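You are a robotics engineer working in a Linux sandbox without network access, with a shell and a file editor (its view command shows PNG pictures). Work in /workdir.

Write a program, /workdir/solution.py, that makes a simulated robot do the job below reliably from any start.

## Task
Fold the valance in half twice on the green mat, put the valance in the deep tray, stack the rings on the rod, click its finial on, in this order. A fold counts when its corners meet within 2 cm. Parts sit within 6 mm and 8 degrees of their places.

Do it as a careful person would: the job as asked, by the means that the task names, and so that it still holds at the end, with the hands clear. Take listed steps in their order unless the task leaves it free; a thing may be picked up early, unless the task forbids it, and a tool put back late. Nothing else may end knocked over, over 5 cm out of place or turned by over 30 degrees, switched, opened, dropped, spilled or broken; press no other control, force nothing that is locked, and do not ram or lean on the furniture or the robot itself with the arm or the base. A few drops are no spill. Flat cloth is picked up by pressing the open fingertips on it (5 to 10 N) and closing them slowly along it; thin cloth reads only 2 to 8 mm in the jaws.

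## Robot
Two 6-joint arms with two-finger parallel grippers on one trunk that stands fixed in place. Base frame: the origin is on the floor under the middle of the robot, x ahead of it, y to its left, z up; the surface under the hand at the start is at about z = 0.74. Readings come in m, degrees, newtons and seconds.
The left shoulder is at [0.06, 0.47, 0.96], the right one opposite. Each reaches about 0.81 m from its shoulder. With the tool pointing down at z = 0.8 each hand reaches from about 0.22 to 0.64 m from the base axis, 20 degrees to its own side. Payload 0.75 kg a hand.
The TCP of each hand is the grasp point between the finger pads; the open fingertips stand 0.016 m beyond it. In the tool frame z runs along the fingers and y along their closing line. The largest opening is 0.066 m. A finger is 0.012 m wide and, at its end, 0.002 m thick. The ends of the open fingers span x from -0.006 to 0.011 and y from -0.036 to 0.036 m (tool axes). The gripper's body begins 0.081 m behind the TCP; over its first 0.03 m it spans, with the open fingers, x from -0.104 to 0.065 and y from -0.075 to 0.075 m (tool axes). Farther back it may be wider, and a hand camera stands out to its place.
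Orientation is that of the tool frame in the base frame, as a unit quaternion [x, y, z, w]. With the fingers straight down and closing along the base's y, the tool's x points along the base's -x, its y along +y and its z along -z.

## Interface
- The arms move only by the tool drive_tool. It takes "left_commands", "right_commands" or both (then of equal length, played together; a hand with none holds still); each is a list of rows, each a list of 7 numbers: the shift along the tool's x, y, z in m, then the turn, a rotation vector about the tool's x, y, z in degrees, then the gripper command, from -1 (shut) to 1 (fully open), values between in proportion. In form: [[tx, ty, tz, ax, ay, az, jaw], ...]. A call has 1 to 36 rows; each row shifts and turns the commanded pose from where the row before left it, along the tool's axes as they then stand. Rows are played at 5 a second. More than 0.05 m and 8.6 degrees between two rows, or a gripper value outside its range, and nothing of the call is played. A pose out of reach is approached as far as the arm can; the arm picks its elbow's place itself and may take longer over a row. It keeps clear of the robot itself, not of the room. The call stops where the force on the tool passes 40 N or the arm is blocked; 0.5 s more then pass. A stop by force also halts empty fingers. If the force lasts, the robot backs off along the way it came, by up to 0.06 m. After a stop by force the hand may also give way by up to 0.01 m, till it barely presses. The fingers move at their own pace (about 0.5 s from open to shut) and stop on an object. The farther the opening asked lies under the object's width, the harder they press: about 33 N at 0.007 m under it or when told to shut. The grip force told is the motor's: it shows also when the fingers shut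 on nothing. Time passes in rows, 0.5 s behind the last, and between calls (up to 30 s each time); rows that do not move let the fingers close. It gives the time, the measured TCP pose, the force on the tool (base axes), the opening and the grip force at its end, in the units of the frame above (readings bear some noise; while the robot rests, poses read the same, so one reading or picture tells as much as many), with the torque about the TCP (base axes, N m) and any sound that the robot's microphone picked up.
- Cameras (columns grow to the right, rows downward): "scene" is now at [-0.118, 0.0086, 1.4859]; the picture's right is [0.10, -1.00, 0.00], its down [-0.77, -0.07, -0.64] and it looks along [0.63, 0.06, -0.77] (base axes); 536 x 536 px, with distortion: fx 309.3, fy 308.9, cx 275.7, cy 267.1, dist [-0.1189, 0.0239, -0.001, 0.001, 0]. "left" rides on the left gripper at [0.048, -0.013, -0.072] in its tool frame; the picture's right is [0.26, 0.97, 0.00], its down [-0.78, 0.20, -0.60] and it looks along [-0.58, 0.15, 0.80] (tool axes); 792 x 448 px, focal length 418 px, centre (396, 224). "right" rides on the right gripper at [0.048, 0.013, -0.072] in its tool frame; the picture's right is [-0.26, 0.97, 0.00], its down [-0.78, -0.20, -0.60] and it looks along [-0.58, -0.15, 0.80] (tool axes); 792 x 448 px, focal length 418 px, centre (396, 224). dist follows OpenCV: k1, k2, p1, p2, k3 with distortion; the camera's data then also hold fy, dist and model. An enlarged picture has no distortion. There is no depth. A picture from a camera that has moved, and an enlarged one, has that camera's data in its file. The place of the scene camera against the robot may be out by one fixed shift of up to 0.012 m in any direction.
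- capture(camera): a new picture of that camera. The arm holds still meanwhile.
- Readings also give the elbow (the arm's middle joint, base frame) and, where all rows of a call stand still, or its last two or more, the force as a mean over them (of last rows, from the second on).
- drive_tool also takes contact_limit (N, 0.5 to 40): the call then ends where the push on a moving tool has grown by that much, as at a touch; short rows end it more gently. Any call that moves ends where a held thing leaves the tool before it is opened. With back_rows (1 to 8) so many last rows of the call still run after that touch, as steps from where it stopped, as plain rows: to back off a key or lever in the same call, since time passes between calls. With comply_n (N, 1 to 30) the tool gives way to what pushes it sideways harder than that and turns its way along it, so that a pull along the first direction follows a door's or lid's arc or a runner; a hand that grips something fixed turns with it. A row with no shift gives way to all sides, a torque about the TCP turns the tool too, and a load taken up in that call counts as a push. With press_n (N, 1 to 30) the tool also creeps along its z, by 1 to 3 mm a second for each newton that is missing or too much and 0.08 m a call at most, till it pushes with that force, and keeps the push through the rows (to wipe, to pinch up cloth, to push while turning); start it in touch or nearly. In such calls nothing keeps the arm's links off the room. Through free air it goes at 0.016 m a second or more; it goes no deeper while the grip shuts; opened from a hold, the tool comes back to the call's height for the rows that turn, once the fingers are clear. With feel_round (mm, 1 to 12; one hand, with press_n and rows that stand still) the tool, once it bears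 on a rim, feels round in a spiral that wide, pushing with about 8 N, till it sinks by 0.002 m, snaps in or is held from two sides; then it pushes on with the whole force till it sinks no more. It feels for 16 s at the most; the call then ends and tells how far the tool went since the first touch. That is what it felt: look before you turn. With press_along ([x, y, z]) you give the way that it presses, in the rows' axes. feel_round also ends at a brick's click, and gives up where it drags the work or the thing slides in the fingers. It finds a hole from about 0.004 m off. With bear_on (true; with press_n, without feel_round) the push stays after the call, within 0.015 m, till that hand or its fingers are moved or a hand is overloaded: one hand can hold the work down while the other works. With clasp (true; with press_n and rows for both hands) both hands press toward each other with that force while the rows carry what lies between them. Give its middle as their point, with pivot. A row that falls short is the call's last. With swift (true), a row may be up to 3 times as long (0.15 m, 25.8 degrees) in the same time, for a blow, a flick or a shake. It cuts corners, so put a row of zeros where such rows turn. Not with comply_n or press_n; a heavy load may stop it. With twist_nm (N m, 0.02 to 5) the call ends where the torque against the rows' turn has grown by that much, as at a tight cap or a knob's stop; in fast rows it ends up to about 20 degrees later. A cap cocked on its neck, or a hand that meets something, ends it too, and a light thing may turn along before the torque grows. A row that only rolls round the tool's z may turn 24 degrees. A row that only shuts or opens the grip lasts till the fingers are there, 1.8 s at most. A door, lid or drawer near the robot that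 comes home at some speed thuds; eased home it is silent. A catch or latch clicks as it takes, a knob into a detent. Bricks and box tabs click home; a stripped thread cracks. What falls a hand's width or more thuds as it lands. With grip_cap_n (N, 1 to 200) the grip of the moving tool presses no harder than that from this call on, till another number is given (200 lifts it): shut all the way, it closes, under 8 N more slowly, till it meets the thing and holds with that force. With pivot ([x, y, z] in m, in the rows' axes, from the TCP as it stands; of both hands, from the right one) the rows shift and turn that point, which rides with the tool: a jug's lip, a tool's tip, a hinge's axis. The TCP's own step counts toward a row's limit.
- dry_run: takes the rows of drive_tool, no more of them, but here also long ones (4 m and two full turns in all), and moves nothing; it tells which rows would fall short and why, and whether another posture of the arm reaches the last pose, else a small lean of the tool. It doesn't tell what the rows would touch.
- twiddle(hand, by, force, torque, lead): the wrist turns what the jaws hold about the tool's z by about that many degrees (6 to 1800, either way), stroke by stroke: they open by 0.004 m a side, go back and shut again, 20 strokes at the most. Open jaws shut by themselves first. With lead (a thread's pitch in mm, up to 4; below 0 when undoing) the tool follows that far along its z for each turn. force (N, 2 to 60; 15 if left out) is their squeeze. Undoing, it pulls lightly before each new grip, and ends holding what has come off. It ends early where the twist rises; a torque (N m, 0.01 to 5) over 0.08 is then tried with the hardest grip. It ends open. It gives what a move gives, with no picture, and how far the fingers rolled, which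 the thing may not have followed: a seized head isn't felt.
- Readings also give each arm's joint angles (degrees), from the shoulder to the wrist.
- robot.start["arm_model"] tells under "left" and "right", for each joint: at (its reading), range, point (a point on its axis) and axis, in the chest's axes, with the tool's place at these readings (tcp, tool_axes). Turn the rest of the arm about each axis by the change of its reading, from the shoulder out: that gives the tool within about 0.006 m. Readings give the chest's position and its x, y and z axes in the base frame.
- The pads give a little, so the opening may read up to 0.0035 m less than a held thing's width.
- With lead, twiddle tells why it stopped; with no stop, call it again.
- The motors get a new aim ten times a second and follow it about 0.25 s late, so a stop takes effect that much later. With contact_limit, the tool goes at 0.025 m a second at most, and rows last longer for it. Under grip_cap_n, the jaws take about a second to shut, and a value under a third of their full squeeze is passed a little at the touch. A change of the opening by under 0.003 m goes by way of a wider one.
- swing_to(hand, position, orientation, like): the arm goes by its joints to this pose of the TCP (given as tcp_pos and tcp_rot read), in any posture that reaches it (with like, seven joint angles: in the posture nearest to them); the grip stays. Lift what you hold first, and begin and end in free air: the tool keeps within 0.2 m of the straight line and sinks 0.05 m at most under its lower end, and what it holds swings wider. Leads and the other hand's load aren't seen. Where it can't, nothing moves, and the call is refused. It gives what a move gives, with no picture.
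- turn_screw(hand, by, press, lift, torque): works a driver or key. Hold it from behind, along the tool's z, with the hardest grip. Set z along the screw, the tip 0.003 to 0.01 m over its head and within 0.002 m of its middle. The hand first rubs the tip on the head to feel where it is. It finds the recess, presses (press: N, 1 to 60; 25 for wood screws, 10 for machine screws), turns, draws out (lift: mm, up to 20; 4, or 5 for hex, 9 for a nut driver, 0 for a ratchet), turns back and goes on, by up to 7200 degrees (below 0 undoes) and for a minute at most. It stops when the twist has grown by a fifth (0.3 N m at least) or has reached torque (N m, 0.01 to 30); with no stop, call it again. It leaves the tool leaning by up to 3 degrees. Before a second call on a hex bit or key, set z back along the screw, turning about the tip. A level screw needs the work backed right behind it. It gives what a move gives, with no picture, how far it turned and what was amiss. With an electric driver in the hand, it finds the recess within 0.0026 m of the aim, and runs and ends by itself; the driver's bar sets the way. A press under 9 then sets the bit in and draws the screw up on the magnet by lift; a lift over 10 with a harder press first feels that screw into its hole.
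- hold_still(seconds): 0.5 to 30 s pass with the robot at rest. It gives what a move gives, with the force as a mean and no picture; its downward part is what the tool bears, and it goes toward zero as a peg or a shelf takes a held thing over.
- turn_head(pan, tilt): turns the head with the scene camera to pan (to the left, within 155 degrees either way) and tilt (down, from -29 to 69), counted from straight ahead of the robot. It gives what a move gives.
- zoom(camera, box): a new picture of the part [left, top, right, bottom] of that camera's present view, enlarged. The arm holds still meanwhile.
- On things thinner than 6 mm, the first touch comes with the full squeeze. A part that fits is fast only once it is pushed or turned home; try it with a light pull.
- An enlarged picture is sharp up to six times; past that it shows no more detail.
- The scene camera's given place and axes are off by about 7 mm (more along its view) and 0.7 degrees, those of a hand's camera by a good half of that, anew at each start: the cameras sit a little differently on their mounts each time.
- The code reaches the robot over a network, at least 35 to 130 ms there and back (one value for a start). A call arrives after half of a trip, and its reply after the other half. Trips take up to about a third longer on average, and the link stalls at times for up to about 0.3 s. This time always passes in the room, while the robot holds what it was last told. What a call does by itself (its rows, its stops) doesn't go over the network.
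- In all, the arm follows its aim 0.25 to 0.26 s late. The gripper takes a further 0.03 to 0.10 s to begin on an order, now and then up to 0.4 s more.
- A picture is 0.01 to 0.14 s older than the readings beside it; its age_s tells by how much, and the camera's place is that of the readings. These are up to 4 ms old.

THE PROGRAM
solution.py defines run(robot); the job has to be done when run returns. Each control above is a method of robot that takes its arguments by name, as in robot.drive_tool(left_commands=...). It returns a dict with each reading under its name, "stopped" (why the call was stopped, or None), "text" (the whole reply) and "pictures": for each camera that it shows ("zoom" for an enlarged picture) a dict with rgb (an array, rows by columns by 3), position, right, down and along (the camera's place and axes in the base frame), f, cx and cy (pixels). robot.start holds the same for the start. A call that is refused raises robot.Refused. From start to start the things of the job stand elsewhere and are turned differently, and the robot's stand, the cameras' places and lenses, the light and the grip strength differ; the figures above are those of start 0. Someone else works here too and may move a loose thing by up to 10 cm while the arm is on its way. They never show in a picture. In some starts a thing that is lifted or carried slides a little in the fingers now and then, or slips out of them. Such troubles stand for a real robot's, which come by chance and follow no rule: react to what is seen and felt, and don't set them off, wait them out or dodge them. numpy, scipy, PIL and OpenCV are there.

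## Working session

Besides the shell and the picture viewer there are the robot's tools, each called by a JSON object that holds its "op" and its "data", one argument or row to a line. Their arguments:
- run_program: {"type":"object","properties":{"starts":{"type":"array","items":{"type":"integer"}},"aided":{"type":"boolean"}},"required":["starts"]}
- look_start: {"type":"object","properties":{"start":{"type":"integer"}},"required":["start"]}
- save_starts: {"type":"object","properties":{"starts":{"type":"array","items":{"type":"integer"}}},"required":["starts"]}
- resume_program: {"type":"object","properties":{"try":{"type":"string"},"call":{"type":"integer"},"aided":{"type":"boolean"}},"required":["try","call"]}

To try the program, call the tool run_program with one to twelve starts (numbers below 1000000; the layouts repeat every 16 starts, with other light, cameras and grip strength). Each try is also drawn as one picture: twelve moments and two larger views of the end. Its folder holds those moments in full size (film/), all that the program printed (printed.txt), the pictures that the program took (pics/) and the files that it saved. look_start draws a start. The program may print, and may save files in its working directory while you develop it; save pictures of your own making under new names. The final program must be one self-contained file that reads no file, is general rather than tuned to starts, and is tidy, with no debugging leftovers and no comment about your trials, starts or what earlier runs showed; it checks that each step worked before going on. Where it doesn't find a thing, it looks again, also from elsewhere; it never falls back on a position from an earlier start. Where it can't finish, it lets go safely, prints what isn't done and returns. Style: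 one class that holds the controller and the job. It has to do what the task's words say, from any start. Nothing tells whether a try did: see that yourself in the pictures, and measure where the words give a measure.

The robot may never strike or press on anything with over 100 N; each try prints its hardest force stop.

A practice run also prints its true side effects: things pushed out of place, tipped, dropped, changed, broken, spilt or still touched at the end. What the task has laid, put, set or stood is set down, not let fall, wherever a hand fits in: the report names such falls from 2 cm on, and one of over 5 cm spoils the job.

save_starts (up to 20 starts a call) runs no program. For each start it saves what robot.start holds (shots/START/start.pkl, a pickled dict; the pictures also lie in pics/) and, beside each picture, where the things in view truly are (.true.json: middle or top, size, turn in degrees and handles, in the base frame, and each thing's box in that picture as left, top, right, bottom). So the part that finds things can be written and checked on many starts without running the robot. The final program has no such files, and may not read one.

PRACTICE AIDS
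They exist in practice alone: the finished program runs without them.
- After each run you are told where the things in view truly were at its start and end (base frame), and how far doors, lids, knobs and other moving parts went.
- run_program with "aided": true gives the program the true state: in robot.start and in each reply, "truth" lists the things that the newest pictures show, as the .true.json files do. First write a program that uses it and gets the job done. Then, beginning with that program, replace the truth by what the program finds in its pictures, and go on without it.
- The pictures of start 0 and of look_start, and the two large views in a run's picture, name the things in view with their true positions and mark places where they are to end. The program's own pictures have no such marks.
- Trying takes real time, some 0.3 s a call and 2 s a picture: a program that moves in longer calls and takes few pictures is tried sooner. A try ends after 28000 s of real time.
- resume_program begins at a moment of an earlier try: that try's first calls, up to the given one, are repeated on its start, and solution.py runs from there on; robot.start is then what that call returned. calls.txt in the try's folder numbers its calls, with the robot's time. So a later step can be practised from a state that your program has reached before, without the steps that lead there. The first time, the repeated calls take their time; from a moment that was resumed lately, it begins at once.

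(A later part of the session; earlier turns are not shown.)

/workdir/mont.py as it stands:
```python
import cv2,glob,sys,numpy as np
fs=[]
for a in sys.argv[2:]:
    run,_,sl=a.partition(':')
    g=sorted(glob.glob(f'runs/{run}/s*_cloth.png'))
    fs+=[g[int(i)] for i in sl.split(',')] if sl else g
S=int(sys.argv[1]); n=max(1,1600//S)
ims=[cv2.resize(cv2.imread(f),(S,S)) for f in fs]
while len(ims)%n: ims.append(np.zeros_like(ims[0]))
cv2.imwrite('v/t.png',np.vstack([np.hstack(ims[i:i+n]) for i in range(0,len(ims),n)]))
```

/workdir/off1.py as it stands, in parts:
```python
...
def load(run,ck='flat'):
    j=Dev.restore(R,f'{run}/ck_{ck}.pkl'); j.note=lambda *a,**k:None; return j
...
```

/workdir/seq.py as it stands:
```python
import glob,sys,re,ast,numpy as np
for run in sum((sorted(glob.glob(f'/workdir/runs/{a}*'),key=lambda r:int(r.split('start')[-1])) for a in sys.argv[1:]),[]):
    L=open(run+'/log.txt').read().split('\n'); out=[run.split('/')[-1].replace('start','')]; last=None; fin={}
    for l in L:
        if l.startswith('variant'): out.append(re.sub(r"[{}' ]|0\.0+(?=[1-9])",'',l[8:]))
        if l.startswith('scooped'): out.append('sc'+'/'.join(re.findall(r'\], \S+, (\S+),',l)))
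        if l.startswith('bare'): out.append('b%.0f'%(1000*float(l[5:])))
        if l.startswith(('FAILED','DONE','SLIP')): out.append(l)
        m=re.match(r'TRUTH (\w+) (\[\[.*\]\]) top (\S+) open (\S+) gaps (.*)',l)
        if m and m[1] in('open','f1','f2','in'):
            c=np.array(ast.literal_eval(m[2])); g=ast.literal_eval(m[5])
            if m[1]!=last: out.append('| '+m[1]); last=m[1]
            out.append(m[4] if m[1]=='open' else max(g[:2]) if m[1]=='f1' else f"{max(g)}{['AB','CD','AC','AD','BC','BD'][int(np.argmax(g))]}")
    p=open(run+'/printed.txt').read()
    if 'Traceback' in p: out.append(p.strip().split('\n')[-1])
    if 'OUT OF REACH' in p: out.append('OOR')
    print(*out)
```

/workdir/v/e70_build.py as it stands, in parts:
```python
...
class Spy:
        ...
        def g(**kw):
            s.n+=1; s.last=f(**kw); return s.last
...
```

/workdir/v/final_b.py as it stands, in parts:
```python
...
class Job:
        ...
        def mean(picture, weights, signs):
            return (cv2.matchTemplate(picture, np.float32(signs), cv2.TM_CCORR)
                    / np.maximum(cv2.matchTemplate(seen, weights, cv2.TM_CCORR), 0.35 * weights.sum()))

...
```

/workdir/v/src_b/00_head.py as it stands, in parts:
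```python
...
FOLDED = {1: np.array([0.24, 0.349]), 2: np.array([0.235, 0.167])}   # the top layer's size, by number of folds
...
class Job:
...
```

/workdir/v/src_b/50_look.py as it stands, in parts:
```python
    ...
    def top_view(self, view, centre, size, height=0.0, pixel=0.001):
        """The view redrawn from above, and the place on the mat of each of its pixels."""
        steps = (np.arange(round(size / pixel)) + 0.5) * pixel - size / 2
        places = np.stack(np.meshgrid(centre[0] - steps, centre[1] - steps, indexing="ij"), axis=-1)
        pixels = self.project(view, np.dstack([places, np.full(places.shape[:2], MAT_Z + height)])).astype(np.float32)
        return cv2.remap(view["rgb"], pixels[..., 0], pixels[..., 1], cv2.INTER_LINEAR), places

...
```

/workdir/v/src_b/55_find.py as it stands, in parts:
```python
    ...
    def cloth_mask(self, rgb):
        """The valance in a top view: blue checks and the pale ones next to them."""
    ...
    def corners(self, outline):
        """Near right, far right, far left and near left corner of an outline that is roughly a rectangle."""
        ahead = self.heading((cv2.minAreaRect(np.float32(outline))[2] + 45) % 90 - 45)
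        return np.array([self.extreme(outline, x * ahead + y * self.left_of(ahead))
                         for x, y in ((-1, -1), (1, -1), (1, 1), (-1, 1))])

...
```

View /workdir/v/t.png

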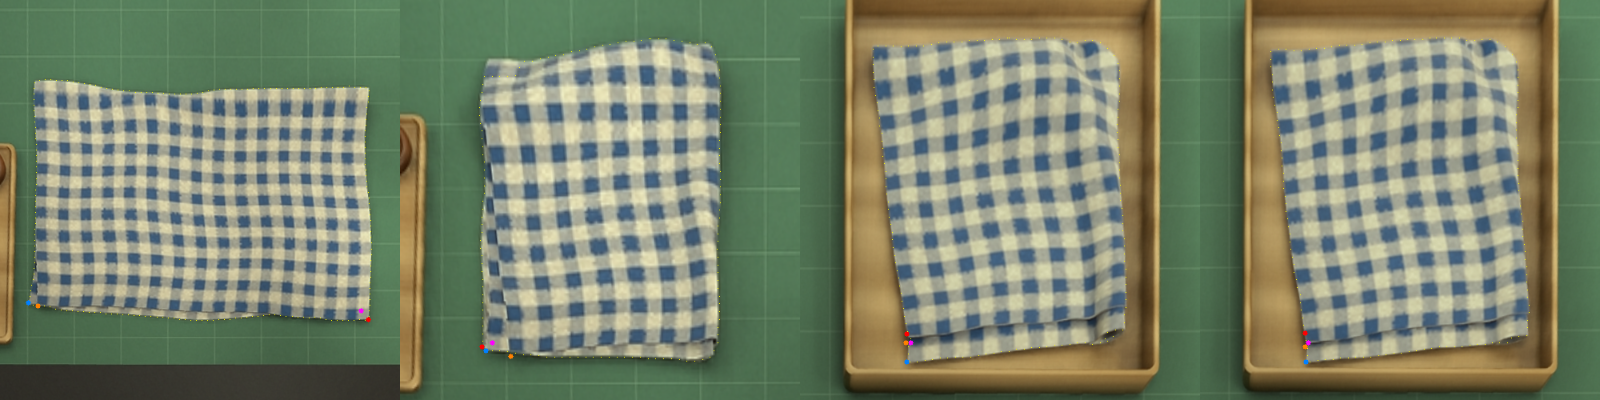

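```bash
cd /workdir && cp v/final_b.py solution.py && cat > t12.py <<'E'
import glob,sys,re,ast,numpy as np
rows=[]
for run in sorted(glob.glob('/workdir/runs/*')):
    n=int(run.split('/')[-1][:3])
    if n<int(sys.argv[1]): continue
    try: L=open(run+'/log.txt').read().split('\n')
    except: continue
    f1=None;pin=None;bare=False
    for l in L:
        m=re.match(r'TRUTH (\w+) (\[\[.*\]\]) top (\S+) open (\S+) gaps (.*)',l)
        if m:
            c=np.array(ast.literal_eval(m[2]))[:,:2]
            if pin and 'l' in pin and f1 is not None:
                mid=f1.mean(0); u=(f1[2]+f1[3]-f1[0]-f1[1]); u=u/np.linalg.norm(u)
                rows.append((pin['l'][2],run.split('/')[-1],pin['r'][2],np.round((np.array(pin['l'][0][:2])-mid)@u),np.round((np.array(pin['r'][0][:2])-mid)@u),m[1],(c[1:]-c[0]).ravel().tolist(),max(ast.literal_eval(m[5]))))
            pin=None; f1=c if m[1]=='f1' else None
        if l.startswith('bare'): pin={}
        if l.startswith('pinched') and pin is not None:
            for h in ast.literal_eval(l[l.index('[('):]): pin[h[0]]=h[1:]
for r in sorted(rows): print(*r)
E
python3 t12.py 96
```

```text
2.1 099_start425 2.4 -1.0 7.0 f2 [9, 11, 7, 15, 19, 12] 26
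2.1 119_start471 2.8 -1.0 7.0 f2 [5, 3, 1, 8, 15, 5] 20
2.2 099_start429 2.6 -0.0 7.0 f2 [8, 3, 4, 8, 16, 5] 19
2.2 099_start432 2.5 -1.0 7.0 f2 [3, 4, 2, 10, 11, 6] 15
2.2 099_start433 2.4 1.0 8.0 f2 [7, 3, 6, 6, 14, 1] 18
2.2 099_start435 2.5 2.0 8.0 f2 [8, 5, 7, 11, 19, 7] 23
2.2 109_start440 1.9 -1.0 10.0 f2 [-2, -12, -12, -6, -6, -22] 25
2.2 109_start445 2.5 0.0 9.0 f2 [4, 6, 1, 12, 17, 10] 23
2.2 113_start440 2.5 -1.0 9.0 c [2, 12, 12, 271, 15, 259] 271
2.2 115_start440 2.5 1.0 7.0 f2 [3, 4, 1, 10, 11, 4] 16
2.2 119_start460 2.4 -1.0 9.0 f2 [2, 4, 0, 10, 13, 7] 19
2.2 119_start463 2.4 0.0 7.0 f2 [5, 4, 3, 11, 15, 6] 20
2.2 119_start465 2.5 -1.0 6.0 f2 [2, 4, 1, 12, 12, 8] 18
2.2 119_start467 2.5 -1.0 9.0 f2 [4, 3, 4, 10, 15, 5] 19
2.2 119_start468 2.5 1.0 8.0 f2 [3, 3, 3, 9, 17, 5] 20
2.2 119_start470 2.5 1.0 9.0 f2 [5, 5, 3, 9, 16, 8] 19
2.2 122_start470 2.5 -5.0 7.0 f2 [0, 4, -4, 8, 12, 6] 19
2.3 099_start428 2.5 -1.0 7.0 f2 [10, 11, 4, 16, 17, 12] 23
2.3 099_start430 2.6 -0.0 10.0 f2 [6, 5, 3, 9, 12, 4] 17
2.3 099_start434 2.5 0.0 9.0 f2 [9, 3, 5, 8, 17, 7] 21
2.3 109_start436 2.6 2.0 6.0 f2 [2, -3, -3, 3, 0, -14] 17
2.3 109_start439 2.7 1.0 9.0 f2 [7, 5, 4, 13, 18, 8] 22
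2.3 109_start443 2.5 -1.0 8.0 f2 [7, 4, 5, 9, 17, 7] 22
2.3 119_start461 2.6 -1.0 5.0 f2 [5, 4, 4, 10, 13, 7] 17
2.3 119_start464 2.5 -1.0 7.0 f2 [9, 4, 4, 7, 15, 2] 18
2.3 119_start466 2.5 -2.0 8.0 f2 [3, 2, 3, 8, 14, 4] 19
2.3 119_start469 2.3 1.0 7.0 f2 [1, -10, -4, -5, -3, -23] 25
2.3 122_start461 2.6 -6.0 10.0 f2 [3, 13, -10, 19, 8, 18] 22
2.4 109_start442 1.9 2.0 9.0 open [1, 11, 10, 13, 11, 26] 28
2.4 109_start446 2.5 -3.0 9.0 f2 [7, 5, 1, 9, 11, 5] 16
2.6 099_start424 2.6 2.0 12.0 f2 [6, 5, -1, 10, 16, 7] 22
2.9 111_start442 2.4 1.0 9.0 f2 [5, 2, -3, 10, 7, 6] 12
3.0 119_start462 2.4 -2.0 7.0 f2 [9, 5, 2, 11, 6, -1] 13
3.2 109_start444 2.4 1.0 8.0 f2 [-2, -14, -8, -8, -8, -26] 28
3.2 112_start444 2.4 1.0 9.0 c [7, 7, 25, 236, 27, 226] 237
3.2 117_start444 2.4 1.0 7.0 f2 [16, 8, 12, 10, 23, 8] 27
3.8 099_start431 2.4 1.0 9.0 f2 [9, 8, 3, 11, 13, 9] 19
3.8 109_start441 2.6 -3.0 6.0 f2 [9, 4, 4, 12, 14, 10] 19
4.4 099_start426 2.4 1.0 7.0 f2 [9, 16, 4, 20, 10, 16] 21
4.8 109_start438 2.4 1.0 7.0 f2 [8, 8, -7, 12, 9, 9] 19
4.8 109_start447 2.7 -1.0 7.0 f2 [-13, 3, -16, 11, 1, 12] 20
5.0 122_start467 2.5 -6.0 9.0 f2 [-11, -12, -8, -10, -4, -24] 26
5.4 122_start462 2.4 -5.0 6.0 f2 [-7, 2, -18, 9, -1, 6] 21
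5.6 122_start465 2.5 -3.0 8.0 open [3, -8, -3, -3, -7, -22] 24
6.0 116_start442 2.4 1.0 8.0 f2 [6, 2, 7, 6, 9, 3] 12
6.6 122_start469 2.3 -5.0 8.0 f2 [-8, -9, -30, -2, -23, -21] 32
```

```bash
cd /workdir && rm -rf src && cp -r v/src_b src && cat t11.py | head -20; cat > t13.py <<'E'
import glob,sys,pickle,numpy as np,cv2
sys.path.insert(0,'v'); from final_b import *
np.set_printoptions(precision=0,suppress=True,linewidth=200)
j=Job.__new__(Job); rows=[]
for run in sorted(glob.glob('runs/*')):
    if int(run[5:8])<int(sys.argv[1]): continue
    for f in sorted(glob.glob(run+'/s*_cloth.pkl')):
        v,tr,off=pickle.load(open(f,'rb'))
        t=[x for x in tr or [] if x['name']=='valance']
        if not t or t[0]['lies_open']>0.56: continue
        c=np.array(t[0]['own_corners'])+off; m=np.array(t[0]['centre'])+off
        rgb,pl=j.top_view(v,m[:2],0.46,0.003); mask=j.cloth_mask(rgb)
        if mask is None: continue
        ct=max(cv2.findContours(mask.astype(np.uint8),cv2.RETR_EXTERNAL,cv2.CHAIN_APPROX_NONE)[0],key=len); o=pl[ct[:,0,1],ct[:,0,0]]
        k=j.corners(o); sides=np.linalg.norm(np.roll(k,-1,0)-k,axis=1)
        two=t[0]['lies_open']<0.4; size=FOLDED[2]+0.006 if two else FOLDED[1]+0.005
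        d=(sides-np.tile(size,2))*1000; g=np.linalg.norm(c[:,None]-c,axis=2)*1000
        rows.append((two,np.abs(d).max(),f[5:-10],d,round(cv2.contourArea(np.float32(o))/size.prod(),2),t[0]['lies_open'],round(g.max() if two else max(g[0,1],g[2,3]))))
for two in (False,True):
    R=sorted([r for r in rows if r[0]==two],key=lambda r:-r[1]); print('two' if two else 'one',len(R),'median',np.median([r[3] for r in R],0))
    for r in R[:14]: print(*r[2:])
E
python3 t13.py 99
```

```text
import glob,re,ast,sys,numpy as np
for f in sum((sorted(glob.glob(f'/workdir/runs/{a}*/log.txt')) for a in sys.argv[1:]),[]):
    L=open(f).read().split('\n'); c=None
    for i,l in enumerate(L):
        m=re.match(r'TRUTH (\w+) (\[\[.*\]\])',l)
        if m and m[1]=='f1': c=np.array(ast.literal_eval(m[2]))[:,:2]; k=np.array(ast.literal_eval(L[i+1][8:]))
        if l.startswith('bare'): b=float(l[5:])*1000
        if l.startswith('pinched') and "[('r'" in l and "('l'" in l and c is not None:
            r=ast.literal_eval(l[l.index('[('):])
            nx=[re.match(r'TRUTH (\w+) (\[\[.*\]\])',x) for x in L[i:] if x.startswith('TRUTH f2')]
            d=np.array(ast.literal_eval(nx[0][2]))[:,:2] if nx else None
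            u=(c[2]-c[1])/np.linalg.norm(c[2]-c[1]); v=np.array([u[1],-u[0]]); m=c[1:3].mean(0)
            R,Lf=np.array(r[0][1][:2]),np.array(r[1][1][:2]); far=k[1:3].mean(0)
            print(f.split('/')[-2].replace('start',''),'bare %2.0f'%b,'gap',r[0][3],'R %3.0f %2.0f'%((R-m)@v,(R-m)@u),'L-far %3.0f %3.0f'%((Lf-far)@v,(Lf-far)@u),'far y %3.0f'%((far-m)@u),'lgap',r[1][3],'A-B',np.round([(c[0]-c[1])@v,(c[0]-c[1])@u]),'D-C',np.round([(c[3]-c[2])@v,(c[3]-c[2])@u]),'yaw %3.0f'%np.degrees(np.arctan2(-u[0],u[1])),None if d is None else (d[1:]-d[0]).tolist())
one 170 median [ 0.  6. -5. 11.]
117_start444/s07 [  3. -26.  -5. -37.] 0.9 0.47 13
099_start424/s08 [ 0.  6. -7. 17.] 1.01 0.51 19
099_start424/s07 [ 0.  6. -6. 17.] 1.01 0.51 20
099_start424/s06 [ 1.  4. -6. 17.] 1.0 0.51 19
099_start424/s05 [ 1.  1. -5. 17.] 1.0 0.51 19
099_start431/s06 [ 1.  7. -6. 17.] 1.0 0.52 19
099_start424/s03 [ 1.  0. -5. 17.] 1.01 0.51 20
099_start424/s04 [ 1.  0. -5. 17.] 1.01 0.51 20
099_start431/s04 [ 1.  6. -6. 16.] 1.01 0.52 20
099_start431/s03 [-0.  6. -6. 16.] 1.01 0.52 20
099_start424/s09 [ 0.  5. -7. 16.] 1.0 0.51 18
099_start431/s07 [ 1.  7. -6. 16.] 1.0 0.52 19
117_start444/s10 [ 2.  2. -4. 15.] 1.01 0.51 19
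099_start431/s05 [ 0.  6. -7. 15.] 1.0 0.52 20
two 368 median [-2.  2.  6.  2.]
109_start437/s02 [ 179.  -44.  126. -120.] 1.13 0.29 304
109_start442/s06 [  -7. -140.   10.  -64.] 0.64 0.15 28
099_start427/s02 [105.   2.  60. -82.] 0.89 0.23 377
122_start467/s07 [  4. -23.  -9.   3.] 1.05 0.25 26
122_start467/s08 [  4. -23. -11.   6.] 1.05 0.25 26
122_start467/s13 [-22.   4.  -1.  12.] 1.05 0.26 28
122_start467/s14 [-22.   4.  -1.  12.] 1.05 0.26 28
119_start464/s14 [-2. -3. 21. -2.] 1.08 0.26 15
119_start464/s12 [-2. -4. 21. -3.] 1.08 0.26 16
119_start464/s13 [-2. -3. 21. -3.] 1.08 0.26 16
099_start435/s14 [-8.  0. 21. -1.] 1.09 0.27 19
099_start435/s15 [-8.  0. 21. -1.] 1.09 0.27 19
099_start435/s16 [-6.  1. 21.  0.] 1.08 0.27 16
122_start467/s09 [ 15. -21. -11.   1.] 1.06 0.25 21
```

```bash
cd /workdir && tail -4 runs/122_start465/log.txt | cut -c1-200; python3 - <<'E'
import glob,re,ast,numpy as np
np.set_printoptions(precision=0,suppress=True)
R=[]
for f in sorted(glob.glob('/workdir/runs/*/log.txt')):
    if int(f.split('/')[-2][:3])<82: continue
    L=open(f).read().split('\n')
    for a,b in zip(L,L[1:]):
        m=re.match(r'TRUTH (\w+) (\[\[.*\]\]) top (\S+) open (\S+) gaps (.*)',a)
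        if m and b.startswith('corners') and m[4]!='None' and 0.22<float(m[4])<0.3 and max(ast.literal_eval(m[5]))<40:
            k=np.array(ast.literal_eval(b[8:])); d=np.linalg.norm(np.roll(k,-1,0)-k,axis=1)-[241,173,241,173]
            R.append((np.abs(d).max(),f.split('/')[-2],m[1],d,max(ast.literal_eval(m[5]))))
print(len(R),len({r[1] for r in R})); seen=set()
for r in sorted(R,key=lambda r:-r[0]):
    if r[1] not in seen: seen.add(r[1]); print(*r[1:])
    if len(seen)>16: break
E
```

```text
TRUTH open [[273, 189, 1], [276, 181, 3], [270, 186, 5], [266, 167, 9]] top 0.767 open 0.26 gaps [9, 20, 6, 24, 8, 18]
corners [[266.0, 12.0], [506.0, 12.0], [481.0, 188.0], [271.0, 188.0]]
CHECKPOINT foldsNone_71 call 71 t 122.4
FAILED the valance lies in a heap
490 67
122_start465 open [ -1.   5. -31.   3.] 24
090_start412 in [-9. -2. 24. -8.] 31
122_start467 f2 [  3. -23. -12.   7.] 26
120_start462 in [-16.  -2.  22. -11.] 18
119_start464 in [-4. -5. 20. -4.] 16
099_start435 in [-9. -1. 20. -2.] 19
082_start407 f2 [-20.  10.  10.  -3.] 19
109_start447 in [-20.   6.   6.   1.] 18
090_start415 in [-9.  1. 19. -4.] 21
099_start429 in [-13.  -1.  18.  -6.] 20
099_start433 in [-3. -6. 18. -1.] 17
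119_start468 in [ -5. -18.   9.  -1.] 22
122_start462 in [-18.  14.  10.  -5.] 22
109_start443 in [-0.  6. 16. -2.] 19
117_start444 f2 [ -6.   3.  16. -11.] 27
119_start469 in [-16.   2.   0.   9.] 23
121_start462 in [-16.  -2.  14.  -3.] 21
```

```bash
cd /workdir && python3 seq.py 082 090 099 109 2>&1 | cut -c1-230; grep -l SLIP runs/*/log.txt | tr '\n' ' '
```

```text
082_402 | open 0.6 0.93 | f1 14 14 12 12 b13 | f2 20AD 20AD 18AD 18AD
082_407 | open 0.6 0.92 | f1 14 14 9 b15 | f2 19AD 19AD 12AD
082_411 | open 0.6 0.93 | f1 17 17 13 11 10 10 b10 | open 0.29 FAILED redo
090_412 | open 0.6 0.89 | f1 51 51 55 | open 0.9 1.0 | f1 34 34 31 30 b8 | f2 31AB 31AB 31BC 31BC sc7.0/4.8 | in 31AB 31AB 30AB 29AB DONE
090_413 | open 0.6 0.9 | f1 29 | open 0.5 | f1 12 b14 | f2 16CD 16CD 10CD 10CD sc10.4/3.4 | in 19CD 19CD 15CD DONE
090_414 | open 0.6 0.92 | f1 16 16 11 b15 | f2 23AD 23AD 15AD 15AD sc10.6/3.7 | in 22CD 22CD 21AC 21CD 24AC 21CD 22AC 21CD 24AC DONE
090_415 | open 0.6 0.91 | f1 19 19 12 12 11 b13 | f2 16AD 16AD 16AD sc9.4/5.5 | in 21AD 21AD 18AD 17AC 17AC 18AD 17AC DONE
090_416 | open 0.6 0.9 | f1 19 19 14 b14 | f2 31BC 31BC 32BC 32BC 32BC sc7.0/4.7 | in 27BC 27BC 30BC 29BC DONE
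090_417 | open 0.6 1.0 | f1 16 16 9 b13 | f2 14CD 14CD 14CD sc5.0/8.2 | in 18AD 18AD 13AD DONE
090_418 | open 0.6 0.93 | f1 13 13 8 b13 | f2 23AD 23AD 12AD 12AD sc10.6/4.4 | in 20AD 20AD 20CD 19CD 21CD 19CD DONE
090_419 | open 0.6 0.92 | f1 15 15 9 b14 | f2 28AD 28AD 15AD 13AC 13AC sc10.8/5.0 | in 17CD 17CD 16AC 16AC DONE
090_420 | open 0.6 0.94 | f1 16 16 12 b11 | f2 25AD 25AD 17AC 17AC 17AC 17AC 17AC 16AC 16AC 16AC sc6.5/4.3 | in 17AC 17AC 17AC 16AC DONE
090_421 | open 0.6 1.0 | f1 17 17 10 b13 | f2 26AD 26AD 15AD 14AC 14AC sc10.3/5.5 | in 18AC 18AC 21CD 21AC 18AC 17CD 26AC 19CD 19CD DONE
090_422 | open 0.6 0.93 | f1 25 25 10 b13 | f2 17AD 17AD 11AC 11AC sc7.9/4.2 | in 15AD 15AD DONE
090_423 | open 0.6 0.91 | f1 16 16 11 9 b13 | f2 20AD 20AD 12AC 12AC sc7.6/8.3 | in 20AD 20AD 15AC 14AC DONE
099_424 | open 0.6 0.89 | f1 20 20 19 19 20 19 18 12 b13 | f2 22AD 22AD 18CD 18CD sc8.1/3.3 | in 23AD 23AD 18CD DONE
099_425 | open 0.6 0.99 | f1 16 16 12 b13 | f2 26AD 26AD 16AC 16AC 16AC 15AC 16AC 16AC sc5.3/7.0 | in 22AD 22AD 17AC 17AC 18AC 17CD 19CD 18CD DONE
099_426 | open 0.6 0.99 | f1 20 20 16 8 b10 | f2 21AC 21AC 20AC 20AC 20AC 25AC 27AC 36AD 36AD sc6.5/4.4 | in 17AD 17AD 14AD DONE
099_427 | open 0.6 SLIP 0.23 FAILED it found no way there; nothing moved OOR
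099_428 | open 0.6 0.99 | f1 15 15 14 13 13 b13 | f2 23AD 23AD 17AD 17AD sc7.0/3.4 | in 21AD 21AD 12AB DONE
099_429 | open 0.6 0.93 | f1 16 16 10 b12 | f2 19AD 19AD 15AD 11AC 11AC sc5.3/5.1 | in 20AC 20AC 20CD 18AC 17AC 21AC 18AC 16CD DONE
099_430 | open 0.6 0.92 | f1 17 17 13 12 b11 | f2 17AD 17AD 13AD 13AD 13AD sc10.6/4.0 | in 19CD 19CD 18AC 18CD 18CD 19AC 19CD 21AC 21CD DONE
099_431 | open 0.6 0.9 | f1 20 20 20 19 19 18 10 b12 | f2 19AD 19AD 18AD 12AB 12AB sc7.8/4.8 | in 18AC 18AC 17AC 14AC DONE
099_432 | open 0.6 0.93 | f1 17 17 11 b12 | f2 15AD 15AD 14AD 17AD 15AD 16AD 12AC 11AC 11AC sc8.1/4.7 | in 21AD 21AD 16AC 15AC 16CD 17CD 19CD 18CD 18CD DONE
099_433 | open 0.6 0.92 | f1 16 16 12 12 b11 | f2 18AD 18AD 14AD 14AD sc4.2/4.2 | in 17AD 17AD 16AD 16CD DONE
099_434 | open 0.6 0.91 | f1 18 18 12 11 b12 | f2 21AD 21AD 17AD 17AD sc8.0/4.1 | in 19AD 19AD 14AD DONE
099_435 | open 0.6 0.93 | f1 17 17 12 10 b13 | f2 23AD 23AD 13AC 15AC 14AC 14AC 14AC sc4.0/4.6 | in 19AD 19AD 16CD 17CD DONE
109_436 | open 0.6 0.95 | f1 18 18 16 12 b13 | f2 17CD 17CD 16CD 16CD 13CD 13CD sc6.1/3.5 | in 22AD 22AD 19AD 18AD 14AD DONE
109_437 | open 0.6 SLIP 0.29 FAILED it found no way there; nothing moved OOR
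109_438 | open 0.6 0.91 | f1 20 20 18 17 11 b13 | f2 19CD 19CD 18CD 17CD 17CD sc6.1/3.1 | in 21AD 21AD 16AD DONE
109_439 | open 0.6 0.99 | f1 17 17 14 12 b13 SLIP | f2 22AD 22AD 15AD 15AD sc10.6/4.6 | in 21CD 21CD 18AC DONE OOR
109_440 | open 0.6 0.92 | f1 17 17 13 b13 | f2 25AD 25AD 23AD 21AD 21AD 21AD 21AD sc5.3/5.3 | in 30AD 30AD 26AD 24AD 17AB DONE
109_441 | open 0.6 0.91 | f1 15 15 14 12 b11 | f2 19AD 19AD 13AC 13AC sc9.3/4.1 | in 16CD 16CD DONE
109_442 | open 0.6 0.98 | f1 14 14 10 b11 SLIP | open 0.15 FAILED it found no way there; nothing moved OOR
109_443 | open 0.6 0.9 | f1 19 19 11 b11 | f2 22AD 22AD 13AC 13AC sc10.1/5.9 | in 19CD 19CD 15AC DONE
109_444 | open 0.6 0.91 | f1 16 16 14 10 b11 | f2 28AD 28AD 22AD 21AD 21AD 17AD 17AD sc4.6/4.9 | in 26AD 26AD 17AB DONE
109_445 | open 0.6 0.92 | f1 17 17 13 11 b12 | f2 23AD 23AD 13AD 13AD sc5.8/5.8 | in 15AD 15AD DONE
109_446 | open 0.6 0.99 | f1 17 17 9 b12 | f2 16AD 16AD 16AD sc8.0/4.1 | in 16CD 16CD 12CD DONE
109_447 | open 0.6 0.92 | f1 16 16 15 12 10 b10 | f2 20AC 20AC 21AC 21AC sc5.4/2.4 | in 18CD 18CD DONE
runs/075_start306/log.txt runs/099_start427/log.txt runs/109_start437/log.txt runs/109_start439/log.txt runs/109_start442/log.txt runs/114_start444/log.txt 
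```

```bash
cd /workdir && python3 mont.py 400 099_start427:0,1,2,3 109_start437:0,1,2,3
```

```text
Traceback (most recent call last):
  File "/workdir/mont.py", line 6, in <module>
    fs+=[g[int(i)] for i in sl.split(',')] if sl else g
         ~^^^^^^^^
IndexError: list index out of range
```

View /workdir/v/t.png

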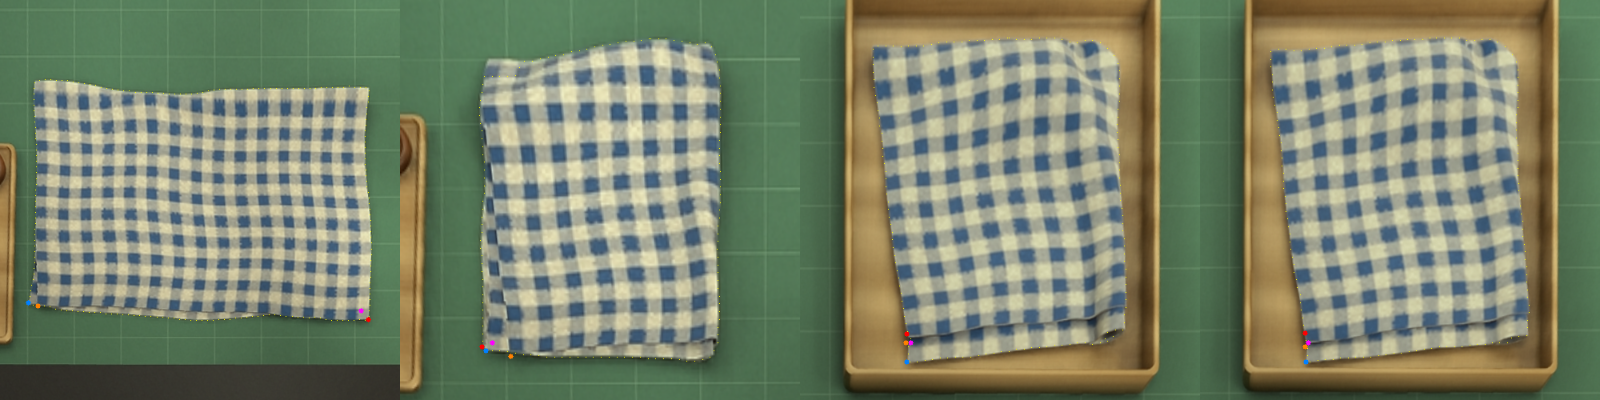

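```bash
cd /workdir && for r in 099_start427 109_start437 082_start411 075_start306 114_start444; do echo == $r; grep -vE "^CHECKPOINT|^left|^right|^phase|^top" runs/$r/log.txt | tail -8 | cut -c1-250; done; python3 mont.py 400 099_start427:-1 109_start437:-1 082_start411:-1 109_start442:-1
```

```text
== 099_start427
STOP #42 t=52 l n=4 at [324.5 100.3  82.8] err [-1.7 62.5 54.8] [2.1 0.7 5.1] F [-3.0, 13.7, -3.3] gap 36.4 0.1 {'grip_cap_n': 200} 
STOP #42 t=52 r n=4 at [361.8 -48.2  87.4] err [  5.1 -63.7  59.4] [ -0.6  -0.  -11.3] F [-0.6, -13.0, 4.2] gap 36.0 0.0 {'grip_cap_n': 200} 
    TEXT ['left hand out of reach, approached as far as the arm can: row 2 (row 2: the arm would meet the other arm; short by 0.007 m and 0.0 degrees)']
STOP #43 t=53 l n=11 at [325.6  99.8  82.3] err [-0.7 61.9 84.3] [2.  0.6 5.4] F [0.5, -0.7, -0.4] gap 36.4 0.1  stopped in row 1 (left hand): the arm was blocked (hand on the other arm); the commanded pose is now the measured one
STOP #43 t=53 r n=11 at [362.5 -47.7  87. ] err [  5.8 -63.2  89. ] [ -0.6   0.1 -11.6] F [-0.2, 0.4, 0.2] gap 36.0 0.1  stopped in row 1 (left hand): the arm was blocked (hand on the other arm); the commanded pose is now the measured one
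    TEXT ['left hand out of reach, approached as far as the arm can: row 1 (row 1: the arm would meet the other arm; short by 0.007 m and 1.0 degrees)', 'right hand out of reach, approached as far as the arm can: row 1 (row 1: the arm would meet the 
pinched #45 t=56 [('l', [324.0, 99.0, 82.0], -0.4, 0.0, 20.1), ('r', [362.0, -47.0, 87.0], 0.3, 0.0, 20.1)]
FAILED it found no way there; nothing moved
== 109_start437
STOP #41 t=65 l n=3 at [329.3 100.7  75.4] err [33.2 79.5 47.4] [4.  1.4 9.6] F [-2.1, 28.2, -5.8] gap 35.4 0.1 {'grip_cap_n': 200} 
STOP #41 t=65 r n=3 at [353.4 -58.7  80.3] err [ 45.6 -58.6  52.3] [ -1.3  -0.2 -11.9] F [-1.3, -27.4, 6.0] gap 36.0 0.1 {'grip_cap_n': 200} 
    TEXT ['left hand out of reach, approached as far as the arm can: row 2 (row 2: the arm would meet the other arm; short by 0.031 m and 2.0 degrees)', 'right hand out of reach, approached as far as the arm can: row 2 (row 2: the arm would meet the 
STOP #42 t=66 l n=12 at [330.1 100.2  75.8] err [34.  79.  77.8] [4.  1.2 9.5] F [-0.2, -1.5, -0.6] gap 35.4 0.0  stopped in row 1 (left hand): the arm was blocked (hand on the other arm); the commanded pose is now the measured one
STOP #42 t=66 r n=12 at [353.8 -58.3  80.1] err [ 46.  -58.2  82.1] [ -1.3  -0.2 -11.9] F [0.2, 0.7, 0.9] gap 36.0 0.1  stopped in row 1 (left hand): the arm was blocked (hand on the other arm); the commanded pose is now the measured one
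    TEXT ['left hand out of reach, approached as far as the arm can: row 1 (row 1: the arm would meet the other arm; short by 0.008 m and 1.0 degrees)', 'right hand out of reach, approached as far as the arm can: row 1 (row 1: the arm would meet the 
pinched #44 t=70 [('l', [329.0, 101.0, 75.0], -0.3, 0.0, 25.6), ('r', [354.0, -59.0, 80.0], 0.2, 0.0, 25.4)]
FAILED it found no way there; nothing moved
== 082_start411
TRUTH c [[243, 35, 74], [373, -46, 1], [381, 130, 1], [309, 62, 12]] top 0.952 open 0.16 gaps [170, 100, 183, 94, 176, 126]
carried #99 t=168 [('l', [491.0, 217.0, 185.0], -0.2, 2.3, 7.6), ('r', [270.0, 217.0, 189.0], 0.1, 1.8, 7.6)]
TRUTH c [[245, 213, 59], [401, 64, 1], [398, 167, 1], [303, 219, 1]] top 0.937 open 0.17 gaps [223, 108, 170, 82, 103, 183]
carried #100 t=172 [('l', [490.0, 25.0, 13.0], 0.5, 2.3, 7.2), ('r', [269.0, 25.0, 12.0], -0.6, 1.8, 7.7)]
TRUTH c [[246, 154, 1], [391, 59, 1], [398, 167, 1], [317, 215, 1]] top 0.792 open 0.28 gaps [173, 94, 153, 94, 108, 173]
TRUTH open [[246, 153, 1], [391, 60, 1], [397, 167, 1], [317, 215, 1]] top 0.786 open 0.29 gaps [172, 93, 152, 94, 107, 172]
corners [[272.0, 19.0], [522.0, 27.0], [560.0, 184.0], [245.0, 153.0]]
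FAILED redo
== 075_start306
bare 0.012
pinched #91 t=139 [('r', [271.0, 53.0, 0.0], 5.6, 9.0, 10.1), ('l', [496.0, 30.0, 2.0], 7.6, 3.9, 6.1)]
STOP #92 t=140 l n=4 at [492.5  32.6  39. ] err [  0.8  -2.4 -41. ] [ 0.6  0.8 -0.1] F [-0.9, 1.2, 1.1] gap 2.4 8.1  stopped in row 4 (right hand): the held thing left the tool; the commanded pose is now the measured one
STOP #92 t=140 r n=4 at [269.8  53.9  40.1] err [  2.7   3.5 -39.9] [ 0.5  0.  -0.1] F [0.2, -0.3, 0.8] gap 0.0 0.1  stopped in row 4 (right hand): the held thing left the tool; the commanded pose is now the measured one
SLIP
TRUTH open [[260, -113, 3], [266, -103, 1], [298, 218, 1], [302, 203, 7]] top 0.772 open 0.47 gaps [12, 17, 333, 319, 323, 308]
corners [[260.0, -113.0], [508.0, -127.0], [537.0, 189.0], [297.0, 217.0]]
FAILED the valance shows no short edge to take it by
== 114_start444
variant 109_start444
TRUTH f1 [[267, -148, 2], [276, -143, 1], [276, 213, 1], [274, 204, 6]] top 0.756 open 0.51 gaps [10, 10, 361, 352, 356, 347]
corners [[267.0, -148.0], [514.0, -145.0], [515.0, 214.0], [275.0, 212.0]]
bare 0.011
pinched #71 t=118 [('r', [264.0, 40.0, 0.0], 9.0, 2.4, 9.7), ('l', [493.0, 30.0, 3.0], 6.5, 4.9, 7.1)]
pinched #78 t=128 [('r', [266.0, 38.0, 0.0], 7.8, 0.0, 28.1)]
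SLIP
```

View /workdir/v/t.png

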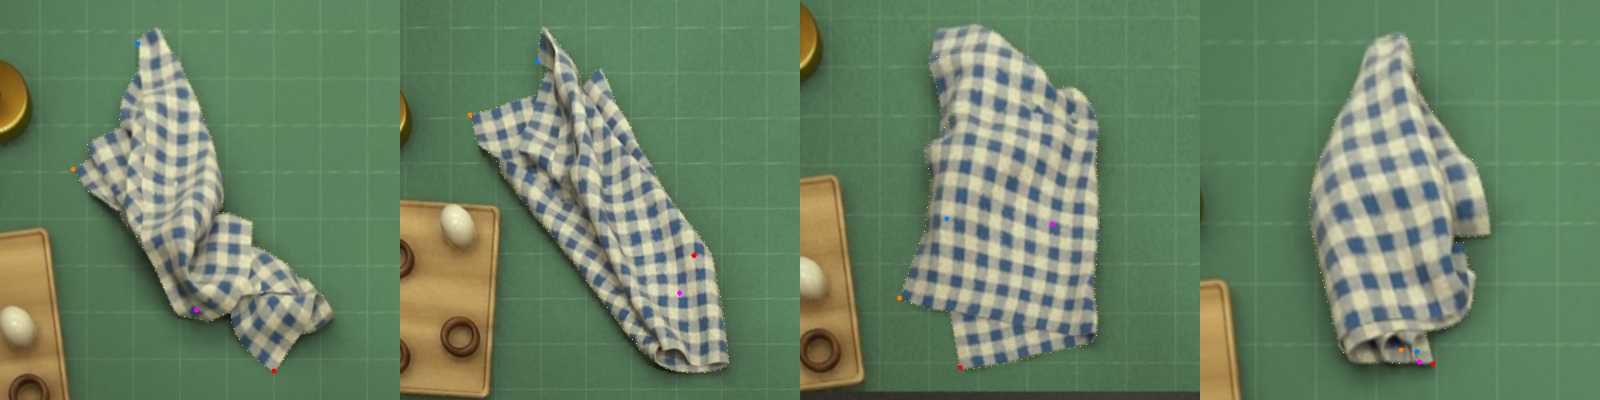

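```bash
cd /workdir && for r in 099_start427 109_start437 109_start439 109_start442; do echo == $r; grep -B4 -m1 "^SLIP" runs/$r/log.txt | cut -c1-330; done; echo; grep -c "left the tool" runs/*/calls.txt | grep -v ":0" | tr '\n' ' '; grep -h "left the tool" runs/*/log.txt | cut -c1-60 | head -0; grep -l "left the tool" runs/*/log.txt | tr '\n' ' '
```

```text
== 099_start427
CHECKPOINT foldsNone call 23 t 16.6
pinched #28 t=29 [('l', [454.0, 11.0, 3.0], 3.3, 7.3, 20.0), ('r', [356.0, -195.0, 1.0], 6.3, 10.5, 8.4)]
STOP #31 t=34 l n=8 at [404.5 154.5 335.1] err [ 104.5  -18.  -144.9] [ 10.2  -2.5 -18.3] F [-1.3, 0.3, -1.8] gap 2.1 6.4  stopped in row 5 (right hand): the held thing left the tool; the commanded pose is now the measured one
STOP #31 t=34 r n=8 at [324.5 -87.8 336.7] err [  24.5   14.7 -143.3] [-16.9   4.2 -18.5] F [1.7, 0.4, 0.7] gap 0.0 0.0  stopped in row 5 (right hand): the held thing left the tool; the commanded pose is now the measured one
SLIP
== 109_start437
CHECKPOINT foldsNone call 23 t 18.8
pinched #28 t=43 [('l', [456.0, 3.0, 2.0], 5.1, 2.4, 7.7), ('r', [361.0, -200.0, 2.0], 10.5, 8.8, 11.6)]
STOP #29 t=44 l n=4 at [457.3   3.4  56.6] err [  2.6  -2.8 -23.4] [ 0.  -0.3  0.4] F [0.8, -0.9, 0.4] gap 2.4 8.0  stopped in row 4 (right hand): the held thing left the tool; the commanded pose is now the measured one
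STOP #29 t=44 r n=4 at [ 357.9 -199.    50.3] err [  3.4   2.  -29.7] [ 0.3 -0.6  0.1] F [0.7, 0.3, -0.2] gap 0.0 13.0  stopped in row 4 (right hand): the held thing left the tool; the commanded pose is now the measured one
SLIP
== 109_start439
pinched #70 t=130 [('r', [279.0, 43.0, 1.0], 10.8, 2.7, 9.2), ('l', [508.0, 31.0, 3.0], 6.1, 2.3, 8.1)]
STOP #74 t=141 l n=17 at [507.4  20.2  13.2] err [ 2.1 -0.8  1.2] [-0.4 -0.1  0.1] F [-0.9, 0.7, 0.5] gap 2.3 8.1  
STOP #74 t=141 r n=17 at [278.   22.4  15.5] err [0.2 1.4 3.5] [0. 0. 0.] F [1.3, 0.5, 0.5] gap 2.3 8.5  
    TEXT ["right hand out of reach, approached as far as the arm can: row 17 (row 17: the arm would meet the robot's body; short by 0.005 m and 0.0 degrees)"]
SLIP
== 109_start442
bare 0.011
pinched #63 t=111 [('r', [260.0, 58.0, 1.0], 3.4, 1.9, 9.4), ('l', [489.0, 49.0, 2.0], 3.7, 2.4, 9.3)]
STOP #66 t=116 l n=13 at [485.6 198.9 194. ] err [ -2.1 -45.6   6. ] [-1.4 -1.3 -0.6] F [-1.9, 1.6, -0.3] gap 2.4 7.6  stopped in row 9 (right hand): the held thing left the tool; the commanded pose is now the measured one
STOP #66 t=116 r n=13 at [256.9 201.6 185.6] err [ -1.3 -42.9  -2.4] [-12.3  -0.6   0.8] F [1.0, 4.2, -0.2] gap 0.0 25.0  stopped in row 9 (right hand): the held thing left the tool; the commanded pose is now the measured one
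SLIP

runs/048_start1/log.txt runs/053_start11/log.txt runs/053_start12/log.txt runs/053_start2/log.txt runs/053_start3/log.txt runs/053_start6/log.txt runs/053_start7/log.txt runs/053_start8/log.txt runs/053_start9/log.txt runs/065_start12/log.txt runs/068_start1/log.txt runs/068_start10/log.txt runs/068_start11/log.txt runs/068_start13/log.txt runs/068_start14/log.txt runs/068_start9/log.txt runs/070_start12/log.txt runs/070_start22/log.txt runs/070_start23/log.txt runs/070_start27/log.txt runs/070_start29/log.txt runs/070_start30/log.txt runs/070_start8/log.txt runs/075_start304/log.txt runs/075_start306/log.txt runs/075_start309/log.txt runs/075_start310/log.txt runs/075_start313/log.txt runs/075_start315/log.txt runs/076_start308/log.txt runs/077_start306/log.txt runs/078_start308/log.txt runs/082_start402/log.txt runs/088_start411/log.txt runs/090_start412/log.txt runs/090_start413/log.txt runs/090_start414/log.txt runs/090_start415/log.txt runs/090_start417/log.txt runs/090_start418/log.txt runs/090_start419/log.txt runs/090_start423/log.txt runs/099_start424/log.txt runs/099_start425/log.txt runs/099_start427/log.txt runs/099_start428/log.txt runs/099_start431/log.txt runs/099_start432/log.txt runs/099_start433/log.txt runs/099_start435/log.txt runs/101_start429/log.txt runs/102_start425/log.txt runs/103_start429/log.txt runs/104_start425/log.txt runs/105_start429/log.txt runs/106_start425/log.txt runs/108_start425/log.txt runs/109_start436/log.txt runs/109_start437/log.txt runs/109_start438/log.txt runs/109_start440/log.txt runs/109_start442/log.txt runs/109_start446/log.txt runs/112_start444/log.txt runs/117_start444/log.txt runs/119_start466/log.txt runs/119_start467/log.txt runs/119_start468/log.txt runs/119_start470/log.txt runs/122_start461/log.txt runs/122_start462/log.txt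 runs/122_start467/log.txt runs/122_start469/log.txt runs/122_start470/log.txt 
```

```bash
cd /workdir && grep -B1 -A2 "left the tool" runs/119_start46[678]/log.txt runs/119_start470/log.txt runs/122_start46[12]/log.txt | grep -E "STOP|scooped|pinched" | cut -c1-240; echo; for r in runs/118*; do echo -n "$(basename $r) $(wc -l < $r/calls.txt) | "; done
```

```text
runs/119_start466/log.txt:STOP #100 t=182 l n=7 at [304.2  30.4   4.2] err [2.1 0.  2.8] [-0.4 -0.5 -0.3] F [-0.9, 1.8, 0.9] gap 6.3 1.3  stopped in row 7 (left hand): the held thing left the tool; the commanded pose is now the measured one
runs/119_start466/log.txt:STOP #100 t=182 r n=7 at [492.6  37.7   8.4] err [ 5.3 -0.3  6.4] [ 0.7 -0.7 -0.2] F [0.8, -0.3, 3.9] gap 5.5 8.8  stopped in row 7 (left hand): the held thing left the tool; the commanded pose is now the measured 
runs/119_start466/log.txt-scooped #102 t=186 [('l', [306.0, 22.0, 13.0], 0.9, 3.6, 12.8), ('r', [492.0, 43.0, 18.0], 0.2, 4.0, 13.6)]
runs/119_start467/log.txt:STOP #121 t=214 l n=7 at [302.2  27.4   5.1] err [ 0.6 -2.7  3.7] [-0.4 -0.3 -0.5] F [-0.6, 3.1, 1.4] gap 5.3 8.8  stopped in row 7 (left hand): the held thing left the tool; the commanded pose is now the measured 
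runs/119_start467/log.txt:STOP #121 t=214 r n=7 at [481.4  34.6   5.7] err [ 3.5 -0.9  3.7] [ 0.3  0.  -0.3] F [0.1, 1.8, -0.3] gap 11.0 0.0  stopped in row 7 (left hand): the held thing left the tool; the commanded pose is now the measured
runs/119_start467/log.txt-scooped #123 t=217 [('l', [303.0, 27.0, 5.0], 1.9, 4.9, 11.8), ('r', [481.0, 38.0, 10.0], 2.3, 4.3, 13.4)]
runs/119_start468/log.txt:STOP #27 t=29 l n=6 at [455.1  -0.9   2.6] err [0. 0. 0.] [0. 0. 0.] F [0.3, -0.4, 2.1] gap 3.2 0.3  stopped in row 6 (right hand): the held thing left the tool; the commanded pose is now the measured one
runs/119_start468/log.txt:STOP #27 t=29 r n=6 at [ 354.4 -206.4    0.7] err [0. 0. 0.] [0. 0. 0.] F [-1.8, 0.7, 3.8] gap 3.3 0.9  stopped in row 6 (right hand): the held thing left the tool; the commanded pose is now the measured one
runs/119_start468/log.txt-pinched #29 t=32 [('l', [455.0, -1.0, 3.0], 0.9, 2.5, 7.8), ('r', [355.0, -206.0, 1.0], 1.5, 2.5, 8.6)]
runs/119_start470/log.txt:STOP #27 t=33 l n=6 at [507.  112.7   1.4] err [0. 0. 0.] [0. 0. 0.] F [1.4, -2.5, 4.0] gap 2.5 1.6  stopped in row 6 (right hand): the held thing left the tool; the commanded pose is now the measured one
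runs/119_start470/log.txt:STOP #27 t=33 r n=6 at [408.3 -95.5   0.8] err [0. 0. 0.] [0. 0. 0.] F [-0.5, -0.9, 3.9] gap 3.2 0.7  stopped in row 6 (right hand): the held thing left the tool; the commanded pose is now the measured one
runs/119_start470/log.txt-pinched #29 t=40 [('l', [507.0, 113.0, 2.0], 1.2, 2.0, 8.3), ('r', [408.0, -96.0, 1.0], -0.1, 2.5, 8.3)]
runs/122_start461/log.txt:STOP #41 t=65 l n=6 at [524.6 201.1   0.6] err [0. 0. 0.] [0. 0. 0.] F [-0.1, 0.4, 5.6] gap 3.1 1.9  stopped in row 6 (right hand): the held thing left the tool; the commanded pose is now the measured one
runs/122_start461/log.txt:STOP #41 t=65 r n=6 at [ 508.3 -117.6    0.4] err [0. 0. 0.] [0. 0. 0.] F [-0.3, -0.6, 2.9] gap 2.6 1.5  stopped in row 6 (right hand): the held thing left the tool; the commanded pose is now the measured one
runs/122_start461/log.txt-pinched #43 t=68 [('l', [525.0, 201.0, 1.0], 1.4, 2.6, 9.1), ('r', [509.0, -117.0, 1.0], 0.1, 2.6, 7.8)]
runs/122_start462/log.txt:STOP #114 t=207 l n=7 at [302.4  30.3  10.2] err [ 0.4 -4.   8.8] [-0.6 -0.6 -0.1] F [0.3, -0.8, 4.8] gap 5.7 16.0  stopped in row 7 (left hand): the held thing left the tool; the commanded pose is now the measured
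runs/122_start462/log.txt:STOP #114 t=207 r n=7 at [486.4  32.8   4.7] err [ 4.6 -1.5  2.8] [ 0.5  0.  -0.2] F [-1.1, 0.2, -0.1] gap 6.0 0.2  stopped in row 7 (left hand): the held thing left the tool; the commanded pose is now the measured
runs/122_start462/log.txt-scooped #116 t=210 [('l', [303.0, 30.0, 10.0], 4.3, 6.3, 12.1), ('r', [487.0, 38.0, 9.0], 1.7, 2.7, 14.6)]

118_start448 260 | 118_start449 328 | 118_start450 263 | 118_start451 273 | 118_start452 273 | 118_start453 290 | 118_start454 252 | 118_start455 263 | 118_start456 275 | 118_start457 267 | 118_start458 267 | 118_start459 255 | 
```

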